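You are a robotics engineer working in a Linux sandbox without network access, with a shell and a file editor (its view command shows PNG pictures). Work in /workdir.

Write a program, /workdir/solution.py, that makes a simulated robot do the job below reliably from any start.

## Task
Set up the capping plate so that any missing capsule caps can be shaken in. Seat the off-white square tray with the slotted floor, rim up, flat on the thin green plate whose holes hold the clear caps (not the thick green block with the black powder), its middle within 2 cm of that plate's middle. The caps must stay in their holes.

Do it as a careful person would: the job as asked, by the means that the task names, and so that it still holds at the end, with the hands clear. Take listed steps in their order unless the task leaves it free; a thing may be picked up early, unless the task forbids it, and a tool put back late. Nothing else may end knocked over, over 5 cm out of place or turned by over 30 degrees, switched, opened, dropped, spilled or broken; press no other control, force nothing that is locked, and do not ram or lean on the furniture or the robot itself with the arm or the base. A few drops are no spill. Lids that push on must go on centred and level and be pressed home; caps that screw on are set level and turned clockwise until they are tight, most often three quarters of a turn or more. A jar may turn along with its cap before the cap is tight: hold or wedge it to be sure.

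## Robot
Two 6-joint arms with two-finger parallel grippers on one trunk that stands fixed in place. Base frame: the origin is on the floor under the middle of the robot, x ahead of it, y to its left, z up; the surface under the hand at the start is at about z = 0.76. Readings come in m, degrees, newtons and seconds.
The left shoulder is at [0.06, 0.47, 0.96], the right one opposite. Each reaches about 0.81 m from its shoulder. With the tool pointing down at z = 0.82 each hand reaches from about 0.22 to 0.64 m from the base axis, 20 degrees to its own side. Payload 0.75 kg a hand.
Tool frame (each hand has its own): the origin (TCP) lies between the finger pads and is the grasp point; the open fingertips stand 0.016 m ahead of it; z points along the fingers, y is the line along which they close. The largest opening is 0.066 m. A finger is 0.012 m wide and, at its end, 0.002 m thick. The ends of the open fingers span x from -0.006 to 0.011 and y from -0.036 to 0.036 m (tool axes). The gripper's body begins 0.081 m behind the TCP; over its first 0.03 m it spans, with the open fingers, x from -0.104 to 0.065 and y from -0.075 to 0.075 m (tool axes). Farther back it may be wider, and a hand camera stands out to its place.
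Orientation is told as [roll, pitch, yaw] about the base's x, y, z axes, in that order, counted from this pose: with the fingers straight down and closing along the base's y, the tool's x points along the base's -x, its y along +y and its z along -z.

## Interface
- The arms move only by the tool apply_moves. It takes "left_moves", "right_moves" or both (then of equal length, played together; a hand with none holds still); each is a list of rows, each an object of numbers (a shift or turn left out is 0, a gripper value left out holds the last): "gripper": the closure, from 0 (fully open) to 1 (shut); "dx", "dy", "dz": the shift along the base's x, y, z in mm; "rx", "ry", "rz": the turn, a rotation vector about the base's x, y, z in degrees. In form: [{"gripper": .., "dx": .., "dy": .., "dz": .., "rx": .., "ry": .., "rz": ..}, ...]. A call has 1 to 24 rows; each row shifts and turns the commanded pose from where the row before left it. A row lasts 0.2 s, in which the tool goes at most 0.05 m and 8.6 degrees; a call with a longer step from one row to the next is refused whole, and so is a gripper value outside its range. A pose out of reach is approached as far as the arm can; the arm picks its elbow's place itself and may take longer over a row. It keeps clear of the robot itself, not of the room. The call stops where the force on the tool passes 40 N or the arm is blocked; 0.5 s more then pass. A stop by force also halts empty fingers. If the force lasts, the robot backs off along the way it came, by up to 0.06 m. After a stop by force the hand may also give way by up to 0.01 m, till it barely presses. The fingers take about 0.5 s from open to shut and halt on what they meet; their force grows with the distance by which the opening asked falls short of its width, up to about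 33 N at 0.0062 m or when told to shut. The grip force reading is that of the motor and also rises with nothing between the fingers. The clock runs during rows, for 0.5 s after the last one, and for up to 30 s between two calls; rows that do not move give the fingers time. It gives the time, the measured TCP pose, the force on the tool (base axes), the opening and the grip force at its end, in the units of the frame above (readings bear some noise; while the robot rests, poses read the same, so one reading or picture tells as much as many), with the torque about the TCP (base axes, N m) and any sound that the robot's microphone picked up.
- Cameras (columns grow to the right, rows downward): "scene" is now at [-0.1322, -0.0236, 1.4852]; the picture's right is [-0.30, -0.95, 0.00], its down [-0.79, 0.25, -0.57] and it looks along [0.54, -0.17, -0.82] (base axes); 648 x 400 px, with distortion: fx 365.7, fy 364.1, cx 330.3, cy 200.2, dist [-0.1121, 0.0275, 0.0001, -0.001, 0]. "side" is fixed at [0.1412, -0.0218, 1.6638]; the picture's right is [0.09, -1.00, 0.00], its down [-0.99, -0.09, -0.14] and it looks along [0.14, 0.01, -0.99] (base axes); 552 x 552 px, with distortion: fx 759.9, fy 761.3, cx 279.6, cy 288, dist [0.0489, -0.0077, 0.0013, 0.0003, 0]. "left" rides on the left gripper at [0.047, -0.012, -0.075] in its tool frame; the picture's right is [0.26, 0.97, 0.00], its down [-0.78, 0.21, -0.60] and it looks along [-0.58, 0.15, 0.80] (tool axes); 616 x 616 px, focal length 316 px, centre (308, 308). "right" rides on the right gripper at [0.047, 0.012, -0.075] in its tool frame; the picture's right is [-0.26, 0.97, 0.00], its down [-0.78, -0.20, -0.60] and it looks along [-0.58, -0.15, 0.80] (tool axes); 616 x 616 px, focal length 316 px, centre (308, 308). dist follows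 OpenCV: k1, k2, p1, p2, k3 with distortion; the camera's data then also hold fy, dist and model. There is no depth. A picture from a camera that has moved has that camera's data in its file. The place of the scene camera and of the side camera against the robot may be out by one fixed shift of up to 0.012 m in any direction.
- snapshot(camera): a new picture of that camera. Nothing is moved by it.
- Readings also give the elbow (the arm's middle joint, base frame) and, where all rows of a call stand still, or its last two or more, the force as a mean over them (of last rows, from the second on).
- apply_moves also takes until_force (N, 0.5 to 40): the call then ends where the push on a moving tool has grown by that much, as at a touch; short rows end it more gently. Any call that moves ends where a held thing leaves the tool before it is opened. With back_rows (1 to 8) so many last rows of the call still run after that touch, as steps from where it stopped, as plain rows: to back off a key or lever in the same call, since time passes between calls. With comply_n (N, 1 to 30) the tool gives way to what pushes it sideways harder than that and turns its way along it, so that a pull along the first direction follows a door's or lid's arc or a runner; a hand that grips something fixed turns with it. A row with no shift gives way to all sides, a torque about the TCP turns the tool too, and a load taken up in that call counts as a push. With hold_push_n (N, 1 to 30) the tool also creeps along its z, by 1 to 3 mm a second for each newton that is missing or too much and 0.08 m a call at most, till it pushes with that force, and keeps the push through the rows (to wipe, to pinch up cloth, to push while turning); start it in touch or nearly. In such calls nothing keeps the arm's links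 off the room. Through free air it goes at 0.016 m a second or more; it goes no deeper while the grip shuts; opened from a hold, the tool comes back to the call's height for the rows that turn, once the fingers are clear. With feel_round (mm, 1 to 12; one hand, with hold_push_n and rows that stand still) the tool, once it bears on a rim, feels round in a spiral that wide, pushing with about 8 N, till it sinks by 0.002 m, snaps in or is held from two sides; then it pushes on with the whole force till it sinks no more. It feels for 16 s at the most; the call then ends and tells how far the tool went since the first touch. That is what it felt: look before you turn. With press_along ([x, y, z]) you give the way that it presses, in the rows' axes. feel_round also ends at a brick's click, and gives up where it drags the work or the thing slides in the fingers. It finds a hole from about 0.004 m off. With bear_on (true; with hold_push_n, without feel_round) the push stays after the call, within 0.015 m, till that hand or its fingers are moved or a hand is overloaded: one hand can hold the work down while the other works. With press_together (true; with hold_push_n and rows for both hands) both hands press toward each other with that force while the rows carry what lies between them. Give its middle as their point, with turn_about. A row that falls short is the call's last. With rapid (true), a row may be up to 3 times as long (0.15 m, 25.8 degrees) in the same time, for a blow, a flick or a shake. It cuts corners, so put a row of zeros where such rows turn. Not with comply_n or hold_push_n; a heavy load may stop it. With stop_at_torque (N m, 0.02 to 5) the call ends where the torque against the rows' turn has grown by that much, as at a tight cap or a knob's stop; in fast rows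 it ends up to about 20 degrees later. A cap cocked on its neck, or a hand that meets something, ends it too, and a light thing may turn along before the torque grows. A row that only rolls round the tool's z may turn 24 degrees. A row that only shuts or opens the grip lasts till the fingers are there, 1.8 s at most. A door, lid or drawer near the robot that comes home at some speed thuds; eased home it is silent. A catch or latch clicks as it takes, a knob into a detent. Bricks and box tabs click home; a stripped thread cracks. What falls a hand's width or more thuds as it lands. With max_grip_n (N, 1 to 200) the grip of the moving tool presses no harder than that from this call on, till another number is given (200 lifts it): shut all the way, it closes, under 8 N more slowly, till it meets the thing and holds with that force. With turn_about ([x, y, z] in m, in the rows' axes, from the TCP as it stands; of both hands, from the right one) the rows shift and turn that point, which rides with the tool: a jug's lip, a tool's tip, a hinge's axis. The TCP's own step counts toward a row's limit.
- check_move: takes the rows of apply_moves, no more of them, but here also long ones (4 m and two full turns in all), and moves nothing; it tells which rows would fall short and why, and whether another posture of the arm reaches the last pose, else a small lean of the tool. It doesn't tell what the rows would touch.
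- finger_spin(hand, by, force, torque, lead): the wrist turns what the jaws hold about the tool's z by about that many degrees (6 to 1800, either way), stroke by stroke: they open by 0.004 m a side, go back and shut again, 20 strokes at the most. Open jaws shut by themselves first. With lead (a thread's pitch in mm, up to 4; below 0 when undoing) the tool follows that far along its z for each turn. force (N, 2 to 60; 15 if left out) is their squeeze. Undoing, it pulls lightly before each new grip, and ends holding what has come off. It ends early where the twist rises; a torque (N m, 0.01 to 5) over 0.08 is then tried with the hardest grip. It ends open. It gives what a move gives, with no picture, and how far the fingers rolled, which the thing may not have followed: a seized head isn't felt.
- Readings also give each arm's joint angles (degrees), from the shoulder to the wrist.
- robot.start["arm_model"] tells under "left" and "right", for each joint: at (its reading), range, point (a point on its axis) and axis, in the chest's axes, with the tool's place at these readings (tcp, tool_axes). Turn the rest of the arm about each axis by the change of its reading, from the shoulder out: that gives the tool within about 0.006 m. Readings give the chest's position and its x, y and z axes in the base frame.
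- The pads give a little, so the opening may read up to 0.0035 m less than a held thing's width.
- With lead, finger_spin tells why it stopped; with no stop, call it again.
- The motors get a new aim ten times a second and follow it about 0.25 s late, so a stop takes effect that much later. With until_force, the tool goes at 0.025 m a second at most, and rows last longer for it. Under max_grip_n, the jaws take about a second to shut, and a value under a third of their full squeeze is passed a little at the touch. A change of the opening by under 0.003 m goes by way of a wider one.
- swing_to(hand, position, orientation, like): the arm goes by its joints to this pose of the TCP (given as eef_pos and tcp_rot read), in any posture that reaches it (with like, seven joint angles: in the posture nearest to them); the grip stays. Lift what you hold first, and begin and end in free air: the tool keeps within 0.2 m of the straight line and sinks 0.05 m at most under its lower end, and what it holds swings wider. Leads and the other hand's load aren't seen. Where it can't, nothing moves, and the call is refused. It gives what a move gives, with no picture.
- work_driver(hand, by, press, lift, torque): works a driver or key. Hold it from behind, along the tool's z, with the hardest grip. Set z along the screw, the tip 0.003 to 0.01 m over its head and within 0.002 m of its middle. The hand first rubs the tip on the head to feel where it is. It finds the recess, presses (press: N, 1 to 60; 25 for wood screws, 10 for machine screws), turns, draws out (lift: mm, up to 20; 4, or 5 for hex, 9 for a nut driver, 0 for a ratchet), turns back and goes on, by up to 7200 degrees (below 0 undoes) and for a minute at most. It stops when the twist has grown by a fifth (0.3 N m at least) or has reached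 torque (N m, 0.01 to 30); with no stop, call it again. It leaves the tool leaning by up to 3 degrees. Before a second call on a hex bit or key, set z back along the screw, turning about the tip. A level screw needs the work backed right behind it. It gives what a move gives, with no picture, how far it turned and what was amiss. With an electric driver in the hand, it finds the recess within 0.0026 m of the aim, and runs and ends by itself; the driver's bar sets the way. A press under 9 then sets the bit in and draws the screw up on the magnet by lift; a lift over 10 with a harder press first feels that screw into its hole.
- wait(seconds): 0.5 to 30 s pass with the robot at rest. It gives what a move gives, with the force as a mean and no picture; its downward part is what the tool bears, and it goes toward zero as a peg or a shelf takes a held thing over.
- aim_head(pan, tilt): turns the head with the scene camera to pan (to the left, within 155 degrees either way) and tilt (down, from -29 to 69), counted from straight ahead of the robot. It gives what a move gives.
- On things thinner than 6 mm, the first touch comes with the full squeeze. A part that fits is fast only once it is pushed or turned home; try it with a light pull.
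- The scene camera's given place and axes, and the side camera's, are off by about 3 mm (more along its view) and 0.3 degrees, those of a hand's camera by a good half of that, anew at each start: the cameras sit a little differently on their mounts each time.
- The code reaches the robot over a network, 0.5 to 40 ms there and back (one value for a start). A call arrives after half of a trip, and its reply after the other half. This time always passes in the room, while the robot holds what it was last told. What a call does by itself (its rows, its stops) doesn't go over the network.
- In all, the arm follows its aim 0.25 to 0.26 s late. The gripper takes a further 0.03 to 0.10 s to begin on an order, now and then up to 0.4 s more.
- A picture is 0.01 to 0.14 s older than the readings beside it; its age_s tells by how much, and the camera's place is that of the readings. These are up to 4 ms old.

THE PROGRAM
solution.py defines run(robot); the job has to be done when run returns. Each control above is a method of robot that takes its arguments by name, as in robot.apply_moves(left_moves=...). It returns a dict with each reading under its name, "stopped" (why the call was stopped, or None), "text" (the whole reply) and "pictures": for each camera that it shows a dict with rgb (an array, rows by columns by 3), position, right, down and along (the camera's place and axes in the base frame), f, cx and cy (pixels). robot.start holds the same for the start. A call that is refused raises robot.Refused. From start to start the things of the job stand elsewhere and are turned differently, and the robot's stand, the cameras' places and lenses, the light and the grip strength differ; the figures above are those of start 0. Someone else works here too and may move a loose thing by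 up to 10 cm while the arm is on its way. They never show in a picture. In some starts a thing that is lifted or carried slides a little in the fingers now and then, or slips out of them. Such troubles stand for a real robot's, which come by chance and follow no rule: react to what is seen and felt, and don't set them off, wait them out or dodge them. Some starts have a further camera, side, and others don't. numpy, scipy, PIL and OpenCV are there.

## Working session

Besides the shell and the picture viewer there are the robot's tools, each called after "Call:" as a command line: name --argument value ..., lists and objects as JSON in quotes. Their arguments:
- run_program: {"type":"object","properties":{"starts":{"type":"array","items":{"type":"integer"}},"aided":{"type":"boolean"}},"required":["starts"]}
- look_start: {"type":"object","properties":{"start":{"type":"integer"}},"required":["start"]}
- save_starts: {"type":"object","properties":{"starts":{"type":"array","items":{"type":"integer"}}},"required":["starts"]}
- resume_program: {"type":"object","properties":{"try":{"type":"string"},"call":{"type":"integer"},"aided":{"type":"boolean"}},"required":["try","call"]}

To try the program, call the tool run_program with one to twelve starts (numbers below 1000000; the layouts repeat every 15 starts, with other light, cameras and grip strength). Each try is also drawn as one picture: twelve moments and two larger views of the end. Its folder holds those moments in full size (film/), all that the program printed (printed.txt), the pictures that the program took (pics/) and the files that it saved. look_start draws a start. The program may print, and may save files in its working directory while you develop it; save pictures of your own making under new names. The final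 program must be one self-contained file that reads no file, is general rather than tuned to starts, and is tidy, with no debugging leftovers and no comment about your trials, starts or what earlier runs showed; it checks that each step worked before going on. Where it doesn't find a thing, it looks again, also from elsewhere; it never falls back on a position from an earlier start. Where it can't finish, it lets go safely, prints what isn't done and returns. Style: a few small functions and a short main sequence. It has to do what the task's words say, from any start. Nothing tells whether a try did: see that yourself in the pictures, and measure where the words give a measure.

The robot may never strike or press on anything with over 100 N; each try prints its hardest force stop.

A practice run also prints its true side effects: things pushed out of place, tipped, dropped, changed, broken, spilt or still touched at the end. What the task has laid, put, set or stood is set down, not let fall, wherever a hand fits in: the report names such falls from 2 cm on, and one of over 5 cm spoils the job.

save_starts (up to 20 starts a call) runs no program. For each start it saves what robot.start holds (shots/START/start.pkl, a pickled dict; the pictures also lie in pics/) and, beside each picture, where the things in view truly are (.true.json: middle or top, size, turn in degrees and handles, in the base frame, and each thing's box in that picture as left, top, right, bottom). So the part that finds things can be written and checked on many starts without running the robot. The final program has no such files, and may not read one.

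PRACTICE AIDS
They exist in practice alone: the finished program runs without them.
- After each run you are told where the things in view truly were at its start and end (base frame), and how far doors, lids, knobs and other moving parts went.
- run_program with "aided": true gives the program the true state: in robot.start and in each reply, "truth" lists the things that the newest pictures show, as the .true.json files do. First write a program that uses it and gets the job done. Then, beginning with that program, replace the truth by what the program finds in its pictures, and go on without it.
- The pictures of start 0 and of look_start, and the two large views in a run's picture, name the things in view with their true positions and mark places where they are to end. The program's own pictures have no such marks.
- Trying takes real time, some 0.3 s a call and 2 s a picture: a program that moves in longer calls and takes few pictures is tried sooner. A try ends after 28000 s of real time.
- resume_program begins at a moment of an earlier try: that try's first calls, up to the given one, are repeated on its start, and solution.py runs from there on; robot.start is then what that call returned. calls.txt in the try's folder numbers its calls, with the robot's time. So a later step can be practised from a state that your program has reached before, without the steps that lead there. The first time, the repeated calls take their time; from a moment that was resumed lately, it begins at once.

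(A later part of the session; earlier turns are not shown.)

Call:
run_program --starts '[71001,71002,71003,71004,71005,71006,71007,71008,71009,71010,71011,71012]'

```text
start 71001: the program ran to its end; ended at 92 s after 93 calls; force stops 0; side effects: none; picture: runs/028_start71001/film.png
truly, at the start (base frame, m): capsule shaker tray middle [0.372, 0.09, 0.774], turned 5.0 degrees; capping plate face top [0.372, -0.149, 0.772], turned 112.0 degrees; capsule cap middle [0.34, -0.225, 0.77], turned 45.0 degrees; capsule cap middle [0.342, -0.196, 0.77], turned 62.0 degrees; capsule cap middle [0.366, -0.186, 0.77], turned 165.0 degrees; capsule cap middle [0.356, -0.162, 0.77], turned 79.0 degrees; capsule cap middle [0.352, -0.15, 0.77], turned -173.0 degrees; capsule cap middle [0.375, -0.141, 0.77], turned 18.0 degrees; capsule cap middle [0.347, -0.138, 0.77], turned 135.0 degrees; capsule cap middle [0.359, -0.133, 0.77], turned 150.0 degrees; capsule cap middle [0.388, -0.136, 0.77], turned 4.0 degrees; capping plate middle [0.372, -0.149, 0.766], turned 112.0 degrees; capsule cap middle [0.33, -0.131, 0.77], turned 34.0 degrees; capsule cap middle [0.318, -0.136, 0.77], turned 53.0 degrees; capsule cap middle [0.342, -0.126, 0.77], turned -7.0 degrees; capsule cap middle [0.305, -0.141, 0.77], turned 31.0 degrees
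truly, at the end (base frame, m): capsule shaker tray middle [0.372, -0.149, 0.786], turned 22.0 degrees; capping plate face top [0.372, -0.149, 0.772], turned 112.0 degrees; capsule cap middle [0.34, -0.225, 0.77], turned 45.0 degrees; capsule cap middle [0.352, -0.22, 0.77], turned -3.0 degrees; capsule cap middle [0.342, -0.196, 0.77], turned 62.0 degrees; capping plate middle [0.372, -0.149, 0.766], turned 112.0 degrees; capsule cap middle [0.308, -0.112, 0.77], turned -178.0 degrees; capsule cap middle [0.349, -0.109, 0.77], turned -80.0 degrees; filled capsule body middle [0.602, 0.332, 0.785], turned 69.0 degrees; filled capsule body middle [0.615, 0.319, 0.785], turned 19.0 degrees; filled capsule body middle [0.615, 0.332, 0.785], turned 150.0 degrees; filled capsule body middle [0.615, 0.306, 0.785], turned -24.0 degrees; filled capsule body middle [0.615, 0.293, 0.785], turned -2.0 degrees; filled capsule body middle [0.628, 0.319, 0.785], turned -85.0 degrees; filled capsule body middle [0.628, 0.332, 0.785], turned 33.0 degrees; filled capsule body middle [0.628, 0.306, 0.785], turned -19.0 degrees
Looking again: the tray has worked loose in the fingers
The tray is seated on the capping plate.

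start 71002: the program ran to its end; ended at 102 s after 92 calls; force stops 0; side effects: none; picture: runs/028_start71002/film.png
truly, at the start (base frame, m): capsule shaker tray middle [0.396, 0.197, 0.774], turned 108.0 degrees; capping plate face top [0.444, -0.077, 0.772], turned 125.0 degrees; capsule cap middle [0.363, -0.062, 0.77], turned 162.0 degrees; capsule cap middle [0.377, -0.083, 0.77], turned 44.0 degrees; capsule cap middle [0.373, -0.055, 0.77], turned -165.0 degrees; capsule cap middle [0.388, -0.076, 0.77], turned 65.0 degrees; capsule cap middle [0.392, -0.058, 0.77], turned 128.0 degrees; capsule cap middle [0.384, -0.047, 0.77], turned 145.0 degrees; capsule cap middle [0.403, -0.097, 0.77], turned -158.0 degrees; capsule cap middle [0.402, -0.051, 0.77], turned 50.0 degrees; capsule cap middle [0.434, -0.029, 0.77], turned -170.0 degrees; capping plate middle [0.444, -0.077, 0.766], turned 125.0 degrees; filled capsule body middle [0.602, 0.354, 0.785], turned -4.0 degrees; filled capsule body middle [0.615, 0.342, 0.785], turned 18.0 degrees; filled capsule body middle [0.615, 0.354, 0.785], turned 175.0 degrees; filled capsule body middle [0.628, 0.341, 0.785], turned 120.0 degrees
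truly, at the end (base frame, m): capsule shaker tray middle [0.444, -0.077, 0.786], turned -146.0 degrees; capping plate face top [0.444, -0.077, 0.772], turned 125.0 degrees; filled capsule body middle [0.602, 0.354, 0.785], turned -4.0 degrees; filled capsule body middle [0.615, 0.342, 0.785], turned 18.0 degrees; filled capsule body middle [0.615, 0.354, 0.785], turned 175.0 degrees; capping plate middle [0.444, -0.077, 0.766], turned 125.0 degrees; filled capsule body middle [0.628, 0.341, 0.785], turned 120.0 degrees; filled capsule body middle [0.628, 0.354, 0.785], turned -84.0 degrees; filled capsule body middle [0.641, 0.341, 0.785], turned 24.0 degrees; filled capsule body middle [0.641, 0.354, 0.785], turned 128.0 degrees; kitchen scale tare button middle [0.6, -0.469, 0.779], slid to -0.0 (shut 0.0, open 0.002); filled capsule body middle [0.654, 0.341, 0.785], turned -34.0 degrees; filled capsule body middle [0.654, 0.355, 0.785], turned -68.0 degrees; sprung hole plate middle [0.66, 0.4, 0.793], slid to -0.0 (shut 0.0, open 0.014); powder guard frame middle [0.66, 0.4, 0.802], turned -90.0 degrees; filled capsule body middle [0.667, 0.341, 0.785], turned 27.0 degrees
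truly, parts that move: kitchen scale tare button slides from 0 (shut) to 2 (open) mm: -0 at the start, -0 to -0 on the way, -0 at the end; sprung hole plate slides from 0 (shut) to 14 (open) mm: -0 at the start, -0 to -0 on the way, -0 at the end
The tray is seated on the capping plate.

start 71003: the program ran to its end; ended at 116 s after 106 calls; force stops 0; side effects: none; picture: runs/028_start71003/film.png
truly, at the start (base frame, m): capsule shaker tray middle [0.394, 0.06, 0.774], turned -116.0 degrees; capping plate face top [0.403, -0.165, 0.772], turned 19.0 degrees; capsule cap middle [0.337, -0.153, 0.77], turned -124.0 degrees; capsule cap middle [0.341, -0.165, 0.77], turned 133.0 degrees; capsule cap middle [0.333, -0.141, 0.77], turned -96.0 degrees; capsule cap middle [0.345, -0.178, 0.77], turned -118.0 degrees; capsule cap middle [0.329, -0.129, 0.77], turned -48.0 degrees; capsule cap middle [0.354, -0.161, 0.77], turned 151.0 degrees; capsule cap middle [0.345, -0.137, 0.77], turned 165.0 degrees; capsule cap middle [0.35, -0.19, 0.77], turned -111.0 degrees; capsule cap middle [0.358, -0.174, 0.77], turned -52.0 degrees; capsule cap middle [0.341, -0.124, 0.77], turned -79.0 degrees; capsule cap middle [0.366, -0.157, 0.77], turned 72.0 degrees; capsule cap middle [0.362, -0.186, 0.77], turned 50.0 degrees; capsule cap middle [0.358, -0.132, 0.77], turned -31.0 degrees; capsule cap middle [0.354, -0.202, 0.77], turned 59.0 degrees
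truly, at the end (base frame, m): capsule shaker tray middle [0.403, -0.166, 0.786], turned -71.0 degrees; capping plate face top [0.403, -0.165, 0.772], turned 19.0 degrees; capsule cap middle [0.453, -0.21, 0.77], turned 57.0 degrees; capsule cap middle [0.366, -0.157, 0.77], turned 72.0 degrees; capping plate middle [0.403, -0.165, 0.766], turned 19.0 degrees; sprung hole plate middle [0.66, 0.3, 0.793], slid to -0.0 (shut 0.0, open 0.014); powder guard frame middle [0.66, 0.3, 0.802], turned -90.0 degrees; body plate middle [0.66, 0.3, 0.784], turned -90.0 degrees; kitchen scale tare button middle [0.6, -0.569, 0.779], slid to -0.0 (shut 0.0, open 0.002)
truly, parts that move: sprung hole plate slides from 0 (shut) to 14 (open) mm: -0 at the start, -0 to -0 on the way, -0 at the end; kitchen scale tare button slides from 0 (shut) to 2 (open) mm: -0 at the start, -0 to -0 on the way, -0 at the end
Looking again: the tray has worked loose in the fingers
The tray is seated on the capping plate.

start 71004: the program ran to its end; ended at 180 s after 162 calls; force stops 0; side effects: none; picture: runs/028_start71004/film.png
truly, at the start (base frame, m): capsule shaker tray middle [0.414, 0.133, 0.774], turned 41.0 degrees; capping plate face top [0.375, -0.197, 0.772], turned -52.0 degrees; capsule cap middle [0.376, -0.188, 0.77], turned -94.0 degrees; capsule cap middle [0.368, -0.178, 0.77], turned 166.0 degrees; capsule cap middle [0.366, -0.196, 0.77], turned 153.0 degrees; capsule cap middle [0.386, -0.18, 0.77], turned -85.0 degrees; capsule cap middle [0.384, -0.198, 0.77], turned 17.0 degrees; capsule cap middle [0.358, -0.186, 0.77], turned 35.0 degrees; capsule cap middle [0.378, -0.17, 0.77], turned 57.0 degrees; capsule cap middle [0.374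, -0.206, 0.77], turned -146.0 degrees; capsule cap middle [0.394, -0.19, 0.77], turned 23.0 degrees; capsule cap middle [0.36, -0.168, 0.77], turned -127.0 degrees; capsule cap middle [0.356, -0.204, 0.77], turned -25.0 degrees; capsule cap middle [0.397, -0.172, 0.77], turned 170.0 degrees; capsule cap middle [0.35, -0.175, 0.77], turned 174.0 degrees; capsule cap middle [0.37, -0.16, 0.77], turned 1.0 degrees
truly, at the end (base frame, m): capsule shaker tray middle [0.372, -0.193, 0.786], turned 38.0 degrees; capping plate face top [0.372, -0.193, 0.772], turned -52.0 degrees; capsule cap middle [0.372, -0.267, 0.77], turned 27.0 degrees; capsule cap middle [0.346, -0.254, 0.77], turned -15.0 degrees; capsule cap middle [0.338, -0.244, 0.77], turned -32.0 degrees; capsule cap middle [0.348, -0.236, 0.77], turned 65.0 degrees; capsule cap middle [0.33, -0.234, 0.77], turned -157.0 degrees; capsule cap middle [0.34, -0.226, 0.77], turned -148.0 degrees; capsule cap middle [0.358, -0.228, 0.77], turned 7.0 degrees; capsule cap middle [0.322, -0.224, 0.77], turned -14.0 degrees; capsule cap middle [0.351, -0.218, 0.77], turned 105.0 degrees; capsule cap middle [0.332, -0.216, 0.77], turned 48.0 degrees; capsule cap middle [0.342, -0.208, 0.77], turned -59.0 degrees; capsule cap middle [0.335, -0.197, 0.77], turned 166.0 degrees; capsule cap middle [0.371, -0.202, 0.77], turned -146.0 degrees; capsule cap middle [0.389, -0.204, 0.77], turned -15.0 degrees
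truly, parts that move: pill box's Monday lid turns from 0 (shut) to 125 (open) degrees: -0 at the start, -0 to -0 on the way, -0 at the end; sprung hole plate slides from 0 (shut) to 14 (open) mm: -0 at the start, -0 to -0 on the way, -0 at the end; pill box's Tuesday lid turns from 0 (shut) to 125 (open) degrees: -0 at the start, -0 to -0 on the way, -0 at the end; pill box's Wednesday lid turns from 0 (shut) to 125 (open) degrees: -0 at the start, -0 to -0 on the way, -0 at the end
Looking again: the tray has slipped out of the fingers
Looking again: the left hand was stopped: stopped in row 1 (left hand): the held thing left the tool; the commanded pose is now the measured one
Looking again: the tray has worked loose in the fingers
The tray is seated on the capping plate.

start 71005: the program ran to its end; ended at 66 s after 64 calls; force stops 0; side effects: none; picture: runs/028_start71005/film.png
truly, at the start (base frame, m): capsule shaker tray middle [0.343, 0.025, 0.774], turned 141.0 degrees; capping plate face top [0.494, -0.194, 0.772], turned -100.0 degrees; capsule cap middle [0.446, -0.126, 0.77], turned -179.0 degrees; capsule cap middle [0.459, -0.129, 0.77], turned 27.0 degrees; capsule cap middle [0.472, -0.131, 0.77], turned 142.0 degrees; capsule cap middle [0.444, -0.139, 0.77], turned -155.0 degrees; capsule cap middle [0.457, -0.141, 0.77], turned -122.0 degrees; capsule cap middle [0.485, -0.133, 0.77], turned -60.0 degrees; middle plate middle [0.627, 0.086, 0.764], turned -91.0 degrees; capsule cap middle [0.442, -0.152, 0.77], turned -7.0 degrees; capsule cap middle [0.483, -0.146, 0.77], turned -161.0 degrees; capsule cap middle [0.455, -0.154, 0.77], turned -7.0 degrees; capsule cap middle [0.468, -0.157, 0.77], turned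 -39.0 degrees; capsule cap middle [0.48, -0.159, 0.77], turned -176.0 degrees; capsule cap middle [0.493, -0.161, 0.77], turned 126.0 degrees; capsule cap middle [0.506, -0.163, 0.77], turned -175.0 degrees
truly, at the end (base frame, m): capsule shaker tray middle [0.495, -0.194, 0.786], turned 170.0 degrees; capping plate face top [0.494, -0.194, 0.772], turned -100.0 degrees; capping plate middle [0.494, -0.194, 0.766], turned -100.0 degrees; sprung hole plate middle [0.66, 0.35, 0.793], slid to -0.0 (shut 0.0, open 0.014); powder guard frame middle [0.66, 0.35, 0.802], turned -90.0 degrees; kitchen scale tare button middle [0.6, -0.519, 0.779], slid to -0.0 (shut 0.0, open 0.002); body plate middle [0.66, 0.35, 0.784], turned -90.0 degrees
truly, parts that move: kitchen scale tare button slides from 0 (shut) to 2 (open) mm: -0 at the start, -0 to -0 on the way, -0 at the end; pill box's Monday lid turns from 0 (shut) to 125 (open) degrees: -0 at the start, -0 to -0 on the way, -0 at the end; sprung hole plate slides from 0 (shut) to 14 (open) mm: -0 at the start, -0 to -0 on the way, -0 at the end
The tray is seated on the capping plate.

start 71006: the program ran to its end; ended at 140 s after 128 calls; force stops 0; side effects: none; picture: runs/028_start71006/film.png
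truly, at the start (base frame, m): capsule shaker tray middle [0.378, 0.188, 0.774], turned -93.0 degrees; capping plate face top [0.444, -0.115, 0.772], turned 13.0 degrees; capsule cap middle [0.383, -0.11, 0.77], turned 128.0 degrees; capsule cap middle [0.395, -0.107, 0.77], turned 145.0 degrees; capsule cap middle [0.392, -0.094, 0.77], turned -47.0 degrees; capsule cap middle [0.373, -0.072, 0.77], turned -53.0 degrees; capsule cap middle [0.386, -0.069, 0.77], turned -84.0 degrees; capping plate middle [0.444, -0.115, 0.766], turned 13.0 degrees; middle plate middle [0.627, 0.136, 0.764], turned -91.0 degrees
truly, at the end (base frame, m): capsule shaker tray middle [0.444, -0.115, 0.786], turned -77.0 degrees; capping plate face top [0.444, -0.115, 0.772], turned 13.0 degrees; capping plate middle [0.444, -0.115, 0.766], turned 13.0 degrees; capsule cap middle [0.373, -0.072, 0.77], turned -53.0 degrees; kitchen scale tare button middle [0.6, -0.469, 0.779], slid to -0.0 (shut 0.0, open 0.002); sprung hole plate middle [0.66, 0.4, 0.793], slid to -0.0 (shut 0.0, open 0.014); powder guard frame middle [0.66, 0.4, 0.802], turned -90.0 degrees; body plate middle [0.66, 0.4, 0.784], turned -90.0 degrees; middle plate middle [0.627, 0.136, 0.764], turned -91.0 degrees; pill box's Monday lid middle [0.572, -0.604, 0.784], turned to -0.0 degrees (shut 0.0, open 125.0); kitchen scale middle [0.69, -0.42, 0.769], turned -94.0 degrees
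truly, parts that move: sprung hole plate slides from 0 (shut) to 14 (open) mm: -0 at the start, -0 to -0 on the way, -0 at the end; kitchen scale tare button slides from 0 (shut) to 2 (open) mm: -0 at the start, -0 to -0 on the way, -0 at the end; pill box's Monday lid turns from 0 (shut) to 125 (open) degrees: -0 at the start, -0 to -0 on the way, -0 at the end; pill box's Tuesday lid turns from 0 (shut) to 125 (open) degrees: -0 at the start, -0 to -0 on the way, -0 at the end; pill box's Wednesday lid turns from 0 (shut) to 125 (open) degrees: -0 at the start, -0 to -0 on the way, -0 at the end
Looking again: the left hand can't see the tray
Looking again: the tray has worked loose in the fingers
The tray is seated on the capping plate.

start 71007: the program ran to its end; ended at 121 s after 114 calls; force stops 0; side effects: none; picture: runs/028_start71007/film.png
truly, at the start (base frame, m): capsule shaker tray middle [0.34, 0.107, 0.774], turned -6.0 degrees; capping plate face top [0.422, -0.156, 0.772], turned -135.0 degrees; capsule cap middle [0.394, -0.101, 0.77], turned -173.0 degrees; capsule cap middle [0.404, -0.092, 0.77], turned -42.0 degrees; capsule cap middle [0.413, -0.101, 0.77], turned -43.0 degrees; capsule cap middle [0.422, -0.11, 0.77], turned -74.0 degrees; capsule cap middle [0.431, -0.101, 0.77], turned -131.0 degrees; capping plate middle [0.422, -0.156, 0.766], turned -135.0 degrees; capsule cap middle [0.44, -0.092, 0.77], turned 107.0 degrees; capsule cap middle [0.45, -0.119, 0.77], turned -104.0 degrees; middle plate middle [0.627, 0.086, 0.764], turned -91.0 degrees; sprung hole plate middle [0.66, 0.35, 0.793], slid to -0.0 (shut 0.0, open 0.014); powder guard frame middle [0.66, 0.35, 0.802], turned -90.0 degrees
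truly, at the end (base frame, m): capsule shaker tray middle [0.422, -0.156, 0.787], turned 45.0 degrees; capping plate face top [0.422, -0.156, 0.772], turned -135.0 degrees; capping plate middle [0.422, -0.156, 0.766], turned -135.0 degrees; sprung hole plate middle [0.66, 0.35, 0.793], slid to -0.0 (shut 0.0, open 0.014); powder guard frame middle [0.66, 0.35, 0.802], turned -90.0 degrees; kitchen scale tare button middle [0.6, -0.519, 0.779], slid to -0.0 (shut 0.0, open 0.002); body plate middle [0.66, 0.35, 0.784], turned -90.0 degrees
truly, parts that move: sprung hole plate slides from 0 (shut) to 14 (open) mm: -0 at the start, -0 to -0 on the way, -0 at the end; kitchen scale tare button slides from 0 (shut) to 2 (open) mm: -0 at the start, -0 to -0 on the way, -0 at the end; pill box's Monday lid turns from 0 (shut) to 125 (open) degrees: -0 at the start, -0 to -0 on the way, -0 at the end; pill box's Tuesday lid turns from 0 (shut) to 125 (open) degrees: -0 at the start, -0 to -0 on the way, -0 at the end; pill box's Wednesday lid turns from 0 (shut) to 125 (open) degrees: -0 at the start, -0 to -0 on the way, -0 at the end
Looking again: the right hand can't see the tray
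The tray is seated on the capping plate.

start 71008: the program ran to its end; ended at 113 s after 103 calls; force stops 0; side effects: none; picture: runs/028_start71008/film.png
truly, at the start (base frame, m): capsule shaker tray middle [0.433, 0.13, 0.774], turned -106.0 degrees; capping plate face top [0.364, -0.205, 0.772], turned 7.0 degrees; capsule cap middle [0.368, -0.185, 0.77], turned 82.0 degrees; capsule cap middle [0.381, -0.183, 0.77], turned 30.0 degrees; capsule cap middle [0.383, -0.196, 0.77], turned 45.0 degrees; capsule cap middle [0.366, -0.172, 0.77], turned 89.0 degrees; capsule cap middle [0.357, -0.2, 0.77], turned -35.0 degrees; capsule cap middle [0.371, -0.211, 0.77], turned -87.0 degrees; capsule cap middle [0.384, -0.209, 0.77], turned 100.0 degrees; capsule cap middle [0.354, -0.174, 0.77], turned -131.0 degrees; capsule cap middle [0.392, -0.169, 0.77], turned -70.0 degrees; capsule cap middle [0.378, -0.158, 0.77], turned -100.0 degrees; capsule cap middle [0.344, -0.201, 0.77], turned -135.0 degrees; capsule cap middle [0.352, -0.161, 0.77], turned -104.0 degrees; capsule cap middle [0.373, -0.224, 0.77], turned -101.0 degrees; capsule cap middle [0.386, -0.222, 0.77], turned -32.0 degrees
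truly, at the end (base frame, m): capsule shaker tray middle [0.364, -0.205, 0.787], turned 7.0 degrees; capping plate face top [0.364, -0.205, 0.772], turned 7.0 degrees; capsule cap middle [0.313, -0.27, 0.77], turned -74.0 degrees; capsule cap middle [0.312, -0.257, 0.77], turned 133.0 degrees; capsule cap middle [0.31, -0.244, 0.77], turned -112.0 degrees; capsule cap middle [0.309, -0.232, 0.77], turned 51.0 degrees; capsule cap middle [0.347, -0.227, 0.77], turned 104.0 degrees; capsule cap middle [0.32, -0.217, 0.77], turned 38.0 degrees; capsule cap middle [0.346, -0.214, 0.77], turned 95.0 degrees; capsule cap middle [0.359, -0.212, 0.77], turned -149.0 degrees; capsule cap middle [0.344, -0.201, 0.77], turned -135.0 degrees; capping plate middle [0.364, -0.205, 0.766], turned 7.0 degrees; capsule cap middle [0.343, -0.188, 0.77], turned 116.0 degrees; capsule cap middle [0.341, -0.175, 0.77], turned -15.0 degrees; capsule cap middle [0.352, -0.161, 0.77], turned -104.0 degrees; filled capsule body middle [0.615, 0.356, 0.785], turned -24.0 degrees
truly, parts that move: pill box's Monday lid turns from 0 (shut) to 125 (open) degrees: -0 at the start, -0 to -0 on the way, -0 at the end; pill box's Tuesday lid turns from 0 (shut) to 125 (open) degrees: -0 at the start, -0 to -0 on the way, -0 at the end; pill box's Wednesday lid turns from 0 (shut) to 125 (open) degrees: -0 at the start, -0 to -0 on the way, -0 at the end
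The tray is seated on the capping plate.

start 71009: the program ran to its end; ended at 98 s after 96 calls; force stops 0; side effects: none; picture: runs/028_start71009/film.png
truly, at the start (base frame, m): capsule shaker tray middle [0.354, 0.186, 0.774], turned 172.0 degrees; capping plate face top [0.408, -0.137, 0.772], turned 100.0 degrees; capsule cap middle [0.379, -0.162, 0.77], turned 77.0 degrees; capsule cap middle [0.382, -0.175, 0.77], turned -84.0 degrees; capsule cap middle [0.392, -0.16, 0.77], turned -151.0 degrees; capsule cap middle [0.395, -0.172, 0.77], turned 153.0 degrees; capsule cap middle [0.366, -0.164, 0.77], turned -39.0 degrees; capsule cap middle [0.369, -0.177, 0.77], turned 50.0 degrees; capsule cap middle [0.377, -0.149, 0.77], turned -38.0 degrees; capsule cap middle [0.384, -0.188, 0.77], turned 40.0 degrees; capsule cap middle [0.39, -0.147, 0.77], turned 67.0 degrees; capsule cap middle [0.364, -0.151, 0.77], turned -11.0 degrees; capsule cap middle [0.397, -0.185, 0.77], turned -128.0 degrees; capsule cap middle [0.371, -0.19, 0.77], turned -114.0 degrees; capsule cap middle [0.405, -0.157, 0.77], turned -42.0 degrees; capsule cap middle [0.407, -0.17, 0.77], turned 25.0 degrees
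truly, at the end (base frame, m): capsule shaker tray middle [0.408, -0.137, 0.786], turned -170.0 degrees; capping plate face top [0.408, -0.137, 0.772], turned 100.0 degrees; capping plate middle [0.408, -0.137, 0.766], turned 100.0 degrees; capsule cap middle [0.353, -0.087, 0.77], turned 170.0 degrees; kitchen scale tare button middle [0.65, -0.469, 0.779], slid to -0.0 (shut 0.0, open 0.002)
truly, parts that move: kitchen scale tare button slides from 0 (shut) to 2 (open) mm: -0 at the start, -0 to -0 on the way, -0 at the end; pill box's Monday lid turns from 0 (shut) to 125 (open) degrees: -0 at the start, -0 to -0 on the way, -0 at the end; pill box's Tuesday lid turns from 0 (shut) to 125 (open) degrees: -0 at the start, -0 to -0 on the way, -0 at the end; pill box's Wednesday lid turns from 0 (shut) to 125 (open) degrees: -0 at the start, -0 to -0 on the way, -0 at the end; sprung hole plate slides from 0 (shut) to 14 (open) mm: -0 at the start, -0 to -0 on the way, -0 at the end
The tray is seated on the capping plate.

start 71010: the program ran to its end; ended at 83 s after 81 calls; force stops 0; side effects: none; picture: runs/028_start71010/film.png
truly, at the start (base frame, m): capsule shaker tray middle [0.377, 0.106, 0.774], turned 80.0 degrees; capping plate face top [0.323, -0.169, 0.772], turned 100.0 degrees; capsule cap middle [0.391, -0.216, 0.77], turned 21.0 degrees; capsule cap middle [0.378, -0.218, 0.77], turned -132.0 degrees; capsule cap middle [0.366, -0.221, 0.77], turned -18.0 degrees; capsule cap middle [0.389, -0.203, 0.77], turned 45.0 degrees; capsule cap middle [0.376, -0.206, 0.77], turned 79.0 degrees; capsule cap middle [0.353, -0.223, 0.77], turned 141.0 degrees; capsule cap middle [0.363, -0.208, 0.77], turned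 105.0 degrees; capsule cap middle [0.35, -0.21, 0.77], turned 39.0 degrees; capsule cap middle [0.386, -0.19, 0.77], turned -167.0 degrees; capsule cap middle [0.374, -0.193, 0.77], turned -167.0 degrees; capsule cap middle [0.34, -0.225, 0.77], turned -29.0 degrees; capsule cap middle [0.361, -0.195, 0.77], turned 162.0 degrees; capsule cap middle [0.338, -0.213, 0.77], turned 132.0 degrees; capsule cap middle [0.348, -0.197, 0.77], turned 25.0 degrees
truly, at the end (base frame, m): capsule shaker tray middle [0.324, -0.169, 0.786], turned 101.0 degrees; capping plate face top [0.324, -0.169, 0.772], turned 101.0 degrees; capsule cap middle [0.315, -0.23, 0.77], turned -144.0 degrees; capsule cap middle [0.328, -0.227, 0.77], turned -36.0 degrees; capsule cap middle [0.302, -0.232, 0.77], turned -42.0 degrees; capsule cap middle [0.313, -0.217, 0.77], turned -128.0 degrees; capsule cap middle [0.326, -0.214, 0.77], turned 29.0 degrees; capsule cap middle [0.3, -0.219, 0.77], turned 41.0 degrees; capsule cap middle [0.338, -0.212, 0.77], turned 132.0 degrees; capsule cap middle [0.323, -0.202, 0.77], turned 26.0 degrees; capsule cap middle [0.285, -0.209, 0.77], turned 51.0 degrees; capsule cap middle [0.349, -0.197, 0.77], turned 25.0 degrees; capsule cap middle [0.321, -0.189, 0.77], turned -42.0 degrees; capsule cap middle [0.334, -0.187, 0.77], turned -172.0 degrees; capsule cap middle [0.344, -0.171, 0.77], turned 131.0 degrees; capping plate middle [0.324, -0.169, 0.766], turned 101.0 degrees
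truly, parts that move: sprung hole plate slides from 0 (shut) to 14 (open) mm: -0 at the start, -0 to -0 on the way, -0 at the end
The tray is seated on the capping plate.

start 71011: the program ran to its end; ended at 282 s after 260 calls; force stops 0; side effects: none; picture: runs/028_start71011/film.png
truly, at the start (base frame, m): capsule shaker tray middle [0.428, 0.128, 0.774], turned 32.0 degrees; capping plate face top [0.425, -0.174, 0.772], turned -72.0 degrees; capsule cap middle [0.351, -0.136, 0.77], turned -152.0 degrees; capsule cap middle [0.355, -0.149, 0.77], turned -127.0 degrees; capsule cap middle [0.364, -0.132, 0.77], turned 55.0 degrees; capsule cap middle [0.359, -0.161, 0.77], turned 20.0 degrees; capping plate middle [0.425, -0.174, 0.766], turned -72.0 degrees; middle plate middle [0.677, 0.136, 0.764], turned -91.0 degrees; sprung hole plate middle [0.71, 0.4, 0.793], slid to -0.0 (shut 0.0, open 0.014)
truly, at the end (base frame, m): capsule shaker tray middle [0.428, -0.184, 0.786], turned 17.0 degrees; capping plate face top [0.428, -0.184, 0.772], turned -73.0 degrees; capping plate middle [0.428, -0.184, 0.766], turned -73.0 degrees; kitchen scale tare button middle [0.65, -0.469, 0.779], slid to -0.0 (shut 0.0, open 0.002)
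truly, parts that move: sprung hole plate slides from 0 (shut) to 14 (open) mm: -0 at the start, -0 to -0 on the way, -0 at the end; pill box's Sunday lid turns from 0 (shut) to 125 (open) degrees: -0 at the start, -0 to -0 on the way, -0 at the end; pill box's Wednesday lid turns from 0 (shut) to 125 (open) degrees: -0 at the start, -0 to -0 on the way, -0 at the end; pill box's Thursday lid turns from 0 (shut) to 125 (open) degrees: -0 at the start, -0 to -0 on the way, -0 at the end; pill box's Friday lid turns from 0 (shut) to 125 (open) degrees: -0 at the start, -0 to -0 on the way, -0 at the end; pill box's Saturday lid turns from 0 (shut) to 125 (open) degrees: -0 at the start, -0 to -0 on the way, -0 at the end; kitchen scale tare button slides from 0 (shut) to 2 (open) mm: -0 at the start, -0 to -0 on the way, -0 at the end; pill box's Monday lid turns from 0 (shut) to 125 (open) degrees: -0 at the start, -0 to -0 on the way, -0 at the end
Looking again: the left hand can't see the tray
Looking again: the right hand was stopped: stopped in row 3 (right hand): the held thing left the tool; the commanded pose is now the measured one
Looking again: the tray has worked loose in the fingers
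Looking again: the right hand was stopped: stopped in row 3 (right hand): the held thing left the tool; the commanded pose is now the measured one
Looking again: the right hand was stopped: stopped in row 2 (right hand): the held thing left the tool; the commanded pose is now the measured one
The tray is seated on the capping plate.

start 71012: the program ran to its end; ended at 148 s after 137 calls; force stops 0; side effects: none; picture: runs/028_start71012/film.png
truly, at the start (base frame, m): capsule shaker tray middle [0.47, 0.183, 0.774], turned -142.0 degrees; capping plate face top [0.395, -0.153, 0.772], turned -91.0 degrees; capsule cap middle [0.337, -0.133, 0.77], turned -129.0 degrees; capsule cap middle [0.337, -0.12, 0.77], turned 2.0 degrees; capsule cap middle [0.35, -0.12, 0.77], turned 2.0 degrees; capsule cap middle [0.35, -0.107, 0.77], turned -112.0 degrees; capsule cap middle [0.336, -0.159, 0.77], turned 165.0 degrees; capsule cap middle [0.337, -0.094, 0.77], turned -170.0 degrees; capsule cap middle [0.349, -0.159, 0.77], turned 173.0 degrees; capsule cap middle [0.363, -0.107, 0.77], turned -87.0 degrees; capsule cap middle [0.35, -0.094, 0.77], turned 36.0 degrees; capsule cap middle [0.363, -0.094, 0.77], turned 151.0 degrees; capsule cap middle [0.376, -0.094, 0.77], turned -51.0 degrees; capsule cap middle [0.389, -0.095, 0.77], turned 140.0 degrees; capsule cap middle [0.402, -0.108, 0.77], turned -161.0 degrees; capping plate middle [0.395, -0.153, 0.766], turned -91.0 degrees
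truly, at the end (base frame, m): capsule shaker tray middle [0.394, -0.151, 0.786], turned 179.0 degrees; capping plate face top [0.395, -0.152, 0.772], turned -91.0 degrees; capsule cap middle [0.336, -0.196, 0.77], turned -31.0 degrees; capping plate middle [0.395, -0.152, 0.766], turned -91.0 degrees; capsule cap middle [0.337, -0.092, 0.77], turned -171.0 degrees; capsule cap middle [0.35, -0.093, 0.77], turned 37.0 degrees
truly, parts that move: sprung hole plate slides from 0 (shut) to 14 (open) mm: -0 at the start, -0 to -0 on the way, -0 at the end
Looking again: the tray has worked loose in the fingers
The tray is seated on the capping plate.
```

```bash
cd /workdir && for d in runs/026_* runs/027_* runs/028_*; do cmp -s solution.py $d/solution.py || echo "DIFFERS $d"; done; echo "tries: $(ls -d runs/026_* runs/027_* runs/028_* | wc -l)"
for pat in "left the tool\|slipped out" "worked loose" "has been moved\|can't see" "missed the rim" "Not done" "is seated"; do echo "== $pat"; grep -c "$pat" runs/02[678]_*/printed.txt | grep -v ":0" | sed 's#runs/02._start##; s#/printed.txt##' | tr '\n' ' '; echo; done
echo "== file access / truth / leftovers"; grep -n "open(\|truth\|pickle\|import os\|imwrite\|\.save(\|TODO\|debug" solution.py; grep -n "print(" solution.py; python -m py_compile solution.py && echo compiled
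python t30.py runs/028_start*
```

```text
tries: 27
== left the tool\|slipped out
315:1 316:1 318:2 71004:2 71011:3 
== worked loose
311:1 314:1 315:1 316:1 318:1 71001:1 71003:1 71004:1 71006:1 71011:1 71012:1 
== has been moved\|can't see
308:1 312:1 313:1 319:1 322:1 71006:1 71007:1 71011:1 
== missed the rim

== Not done

== is seated
308:1 309:1 310:1 311:1 312:1 313:1 314:1 315:1 316:1 317:1 318:1 319:1 320:1 321:1 322:1 71001:1 71002:1 71003:1 71004:1 71005:1 71006:1 71007:1 71008:1 71009:1 71010:1 71011:1 71012:1 
== file access / truth / leftovers
760:                print("The tray is seated on the capping plate.")
767:            print(f"Looking again: {trouble}")
768:    print("Not done: the tray could not be seen seated on the capping plate.")
compiled
runs/028_start71001 xy -0.8 -0.3 z -1.0 yaw -0.10 tilt 0.16 corners [-0.8 -0.8 -1.2 -1.2]
runs/028_start71002 xy -0.4 -0.3 z -0.6 yaw -0.13 tilt 0.10 corners [-0.6 -0.4 -0.8 -0.5]
runs/028_start71003 xy 0.3 0.9 z -1.5 yaw 0.16 tilt 0.58 corners [-0.8 -0.7 -2.3 -2.3]
runs/028_start71004 xy -0.4 0.6 z -0.3 yaw 0.08 tilt 0.19 corners [-0.5 -0.  -0.5 -0. ]
runs/028_start71005 xy 0.5 1.0 z -0.5 yaw -0.02 tilt 0.20 corners [-0.8 -0.7 -0.2 -0.2]
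runs/028_start71006 xy -0.6 -0.7 z -1.1 yaw -0.06 tilt 0.19 corners [-0.7 -0.9 -1.2 -1.4]
runs/028_start71007 xy 1.1 -0.9 z 1.0 yaw -0.21 tilt 0.90 corners [ 2.1 -0.3  2.3 -0.1]
runs/028_start71008 xy -1.0 0.5 z 1.1 yaw -0.11 tilt 1.08 corners [-0.1 -0.5  2.7  2.3]
runs/028_start71009 xy -0.8 -0.6 z -0.6 yaw -0.24 tilt 0.36 corners [-0.7  0.  -1.3 -0.6]
runs/028_start71010 xy -1.3 -0.1 z -1.9 yaw 0.32 tilt 0.42 corners [-1.1 -2.1 -1.7 -2.6]
runs/028_start71011 xy -1.1 1.4 z -0.5 yaw -0.13 tilt 0.36 corners [-0.6  0.2 -1.2 -0.4]
runs/028_start71012 xy -0.7 -0.3 z -0.8 yaw 0.02 tilt 0.18 corners [-0.7 -0.4 -1.1 -0.8]
```

View /workdir/runs/028_start71011/film.png

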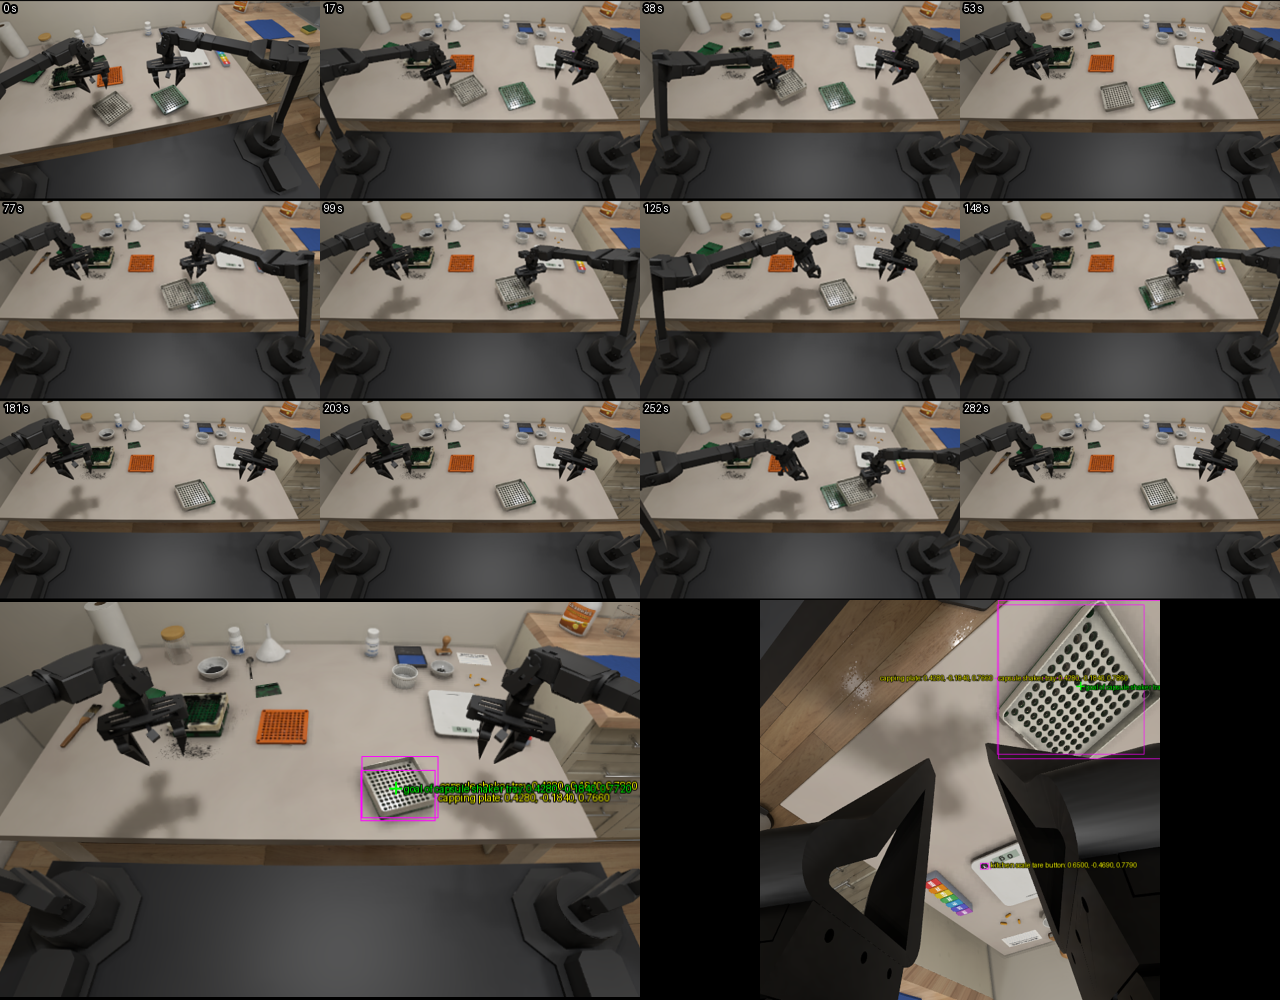

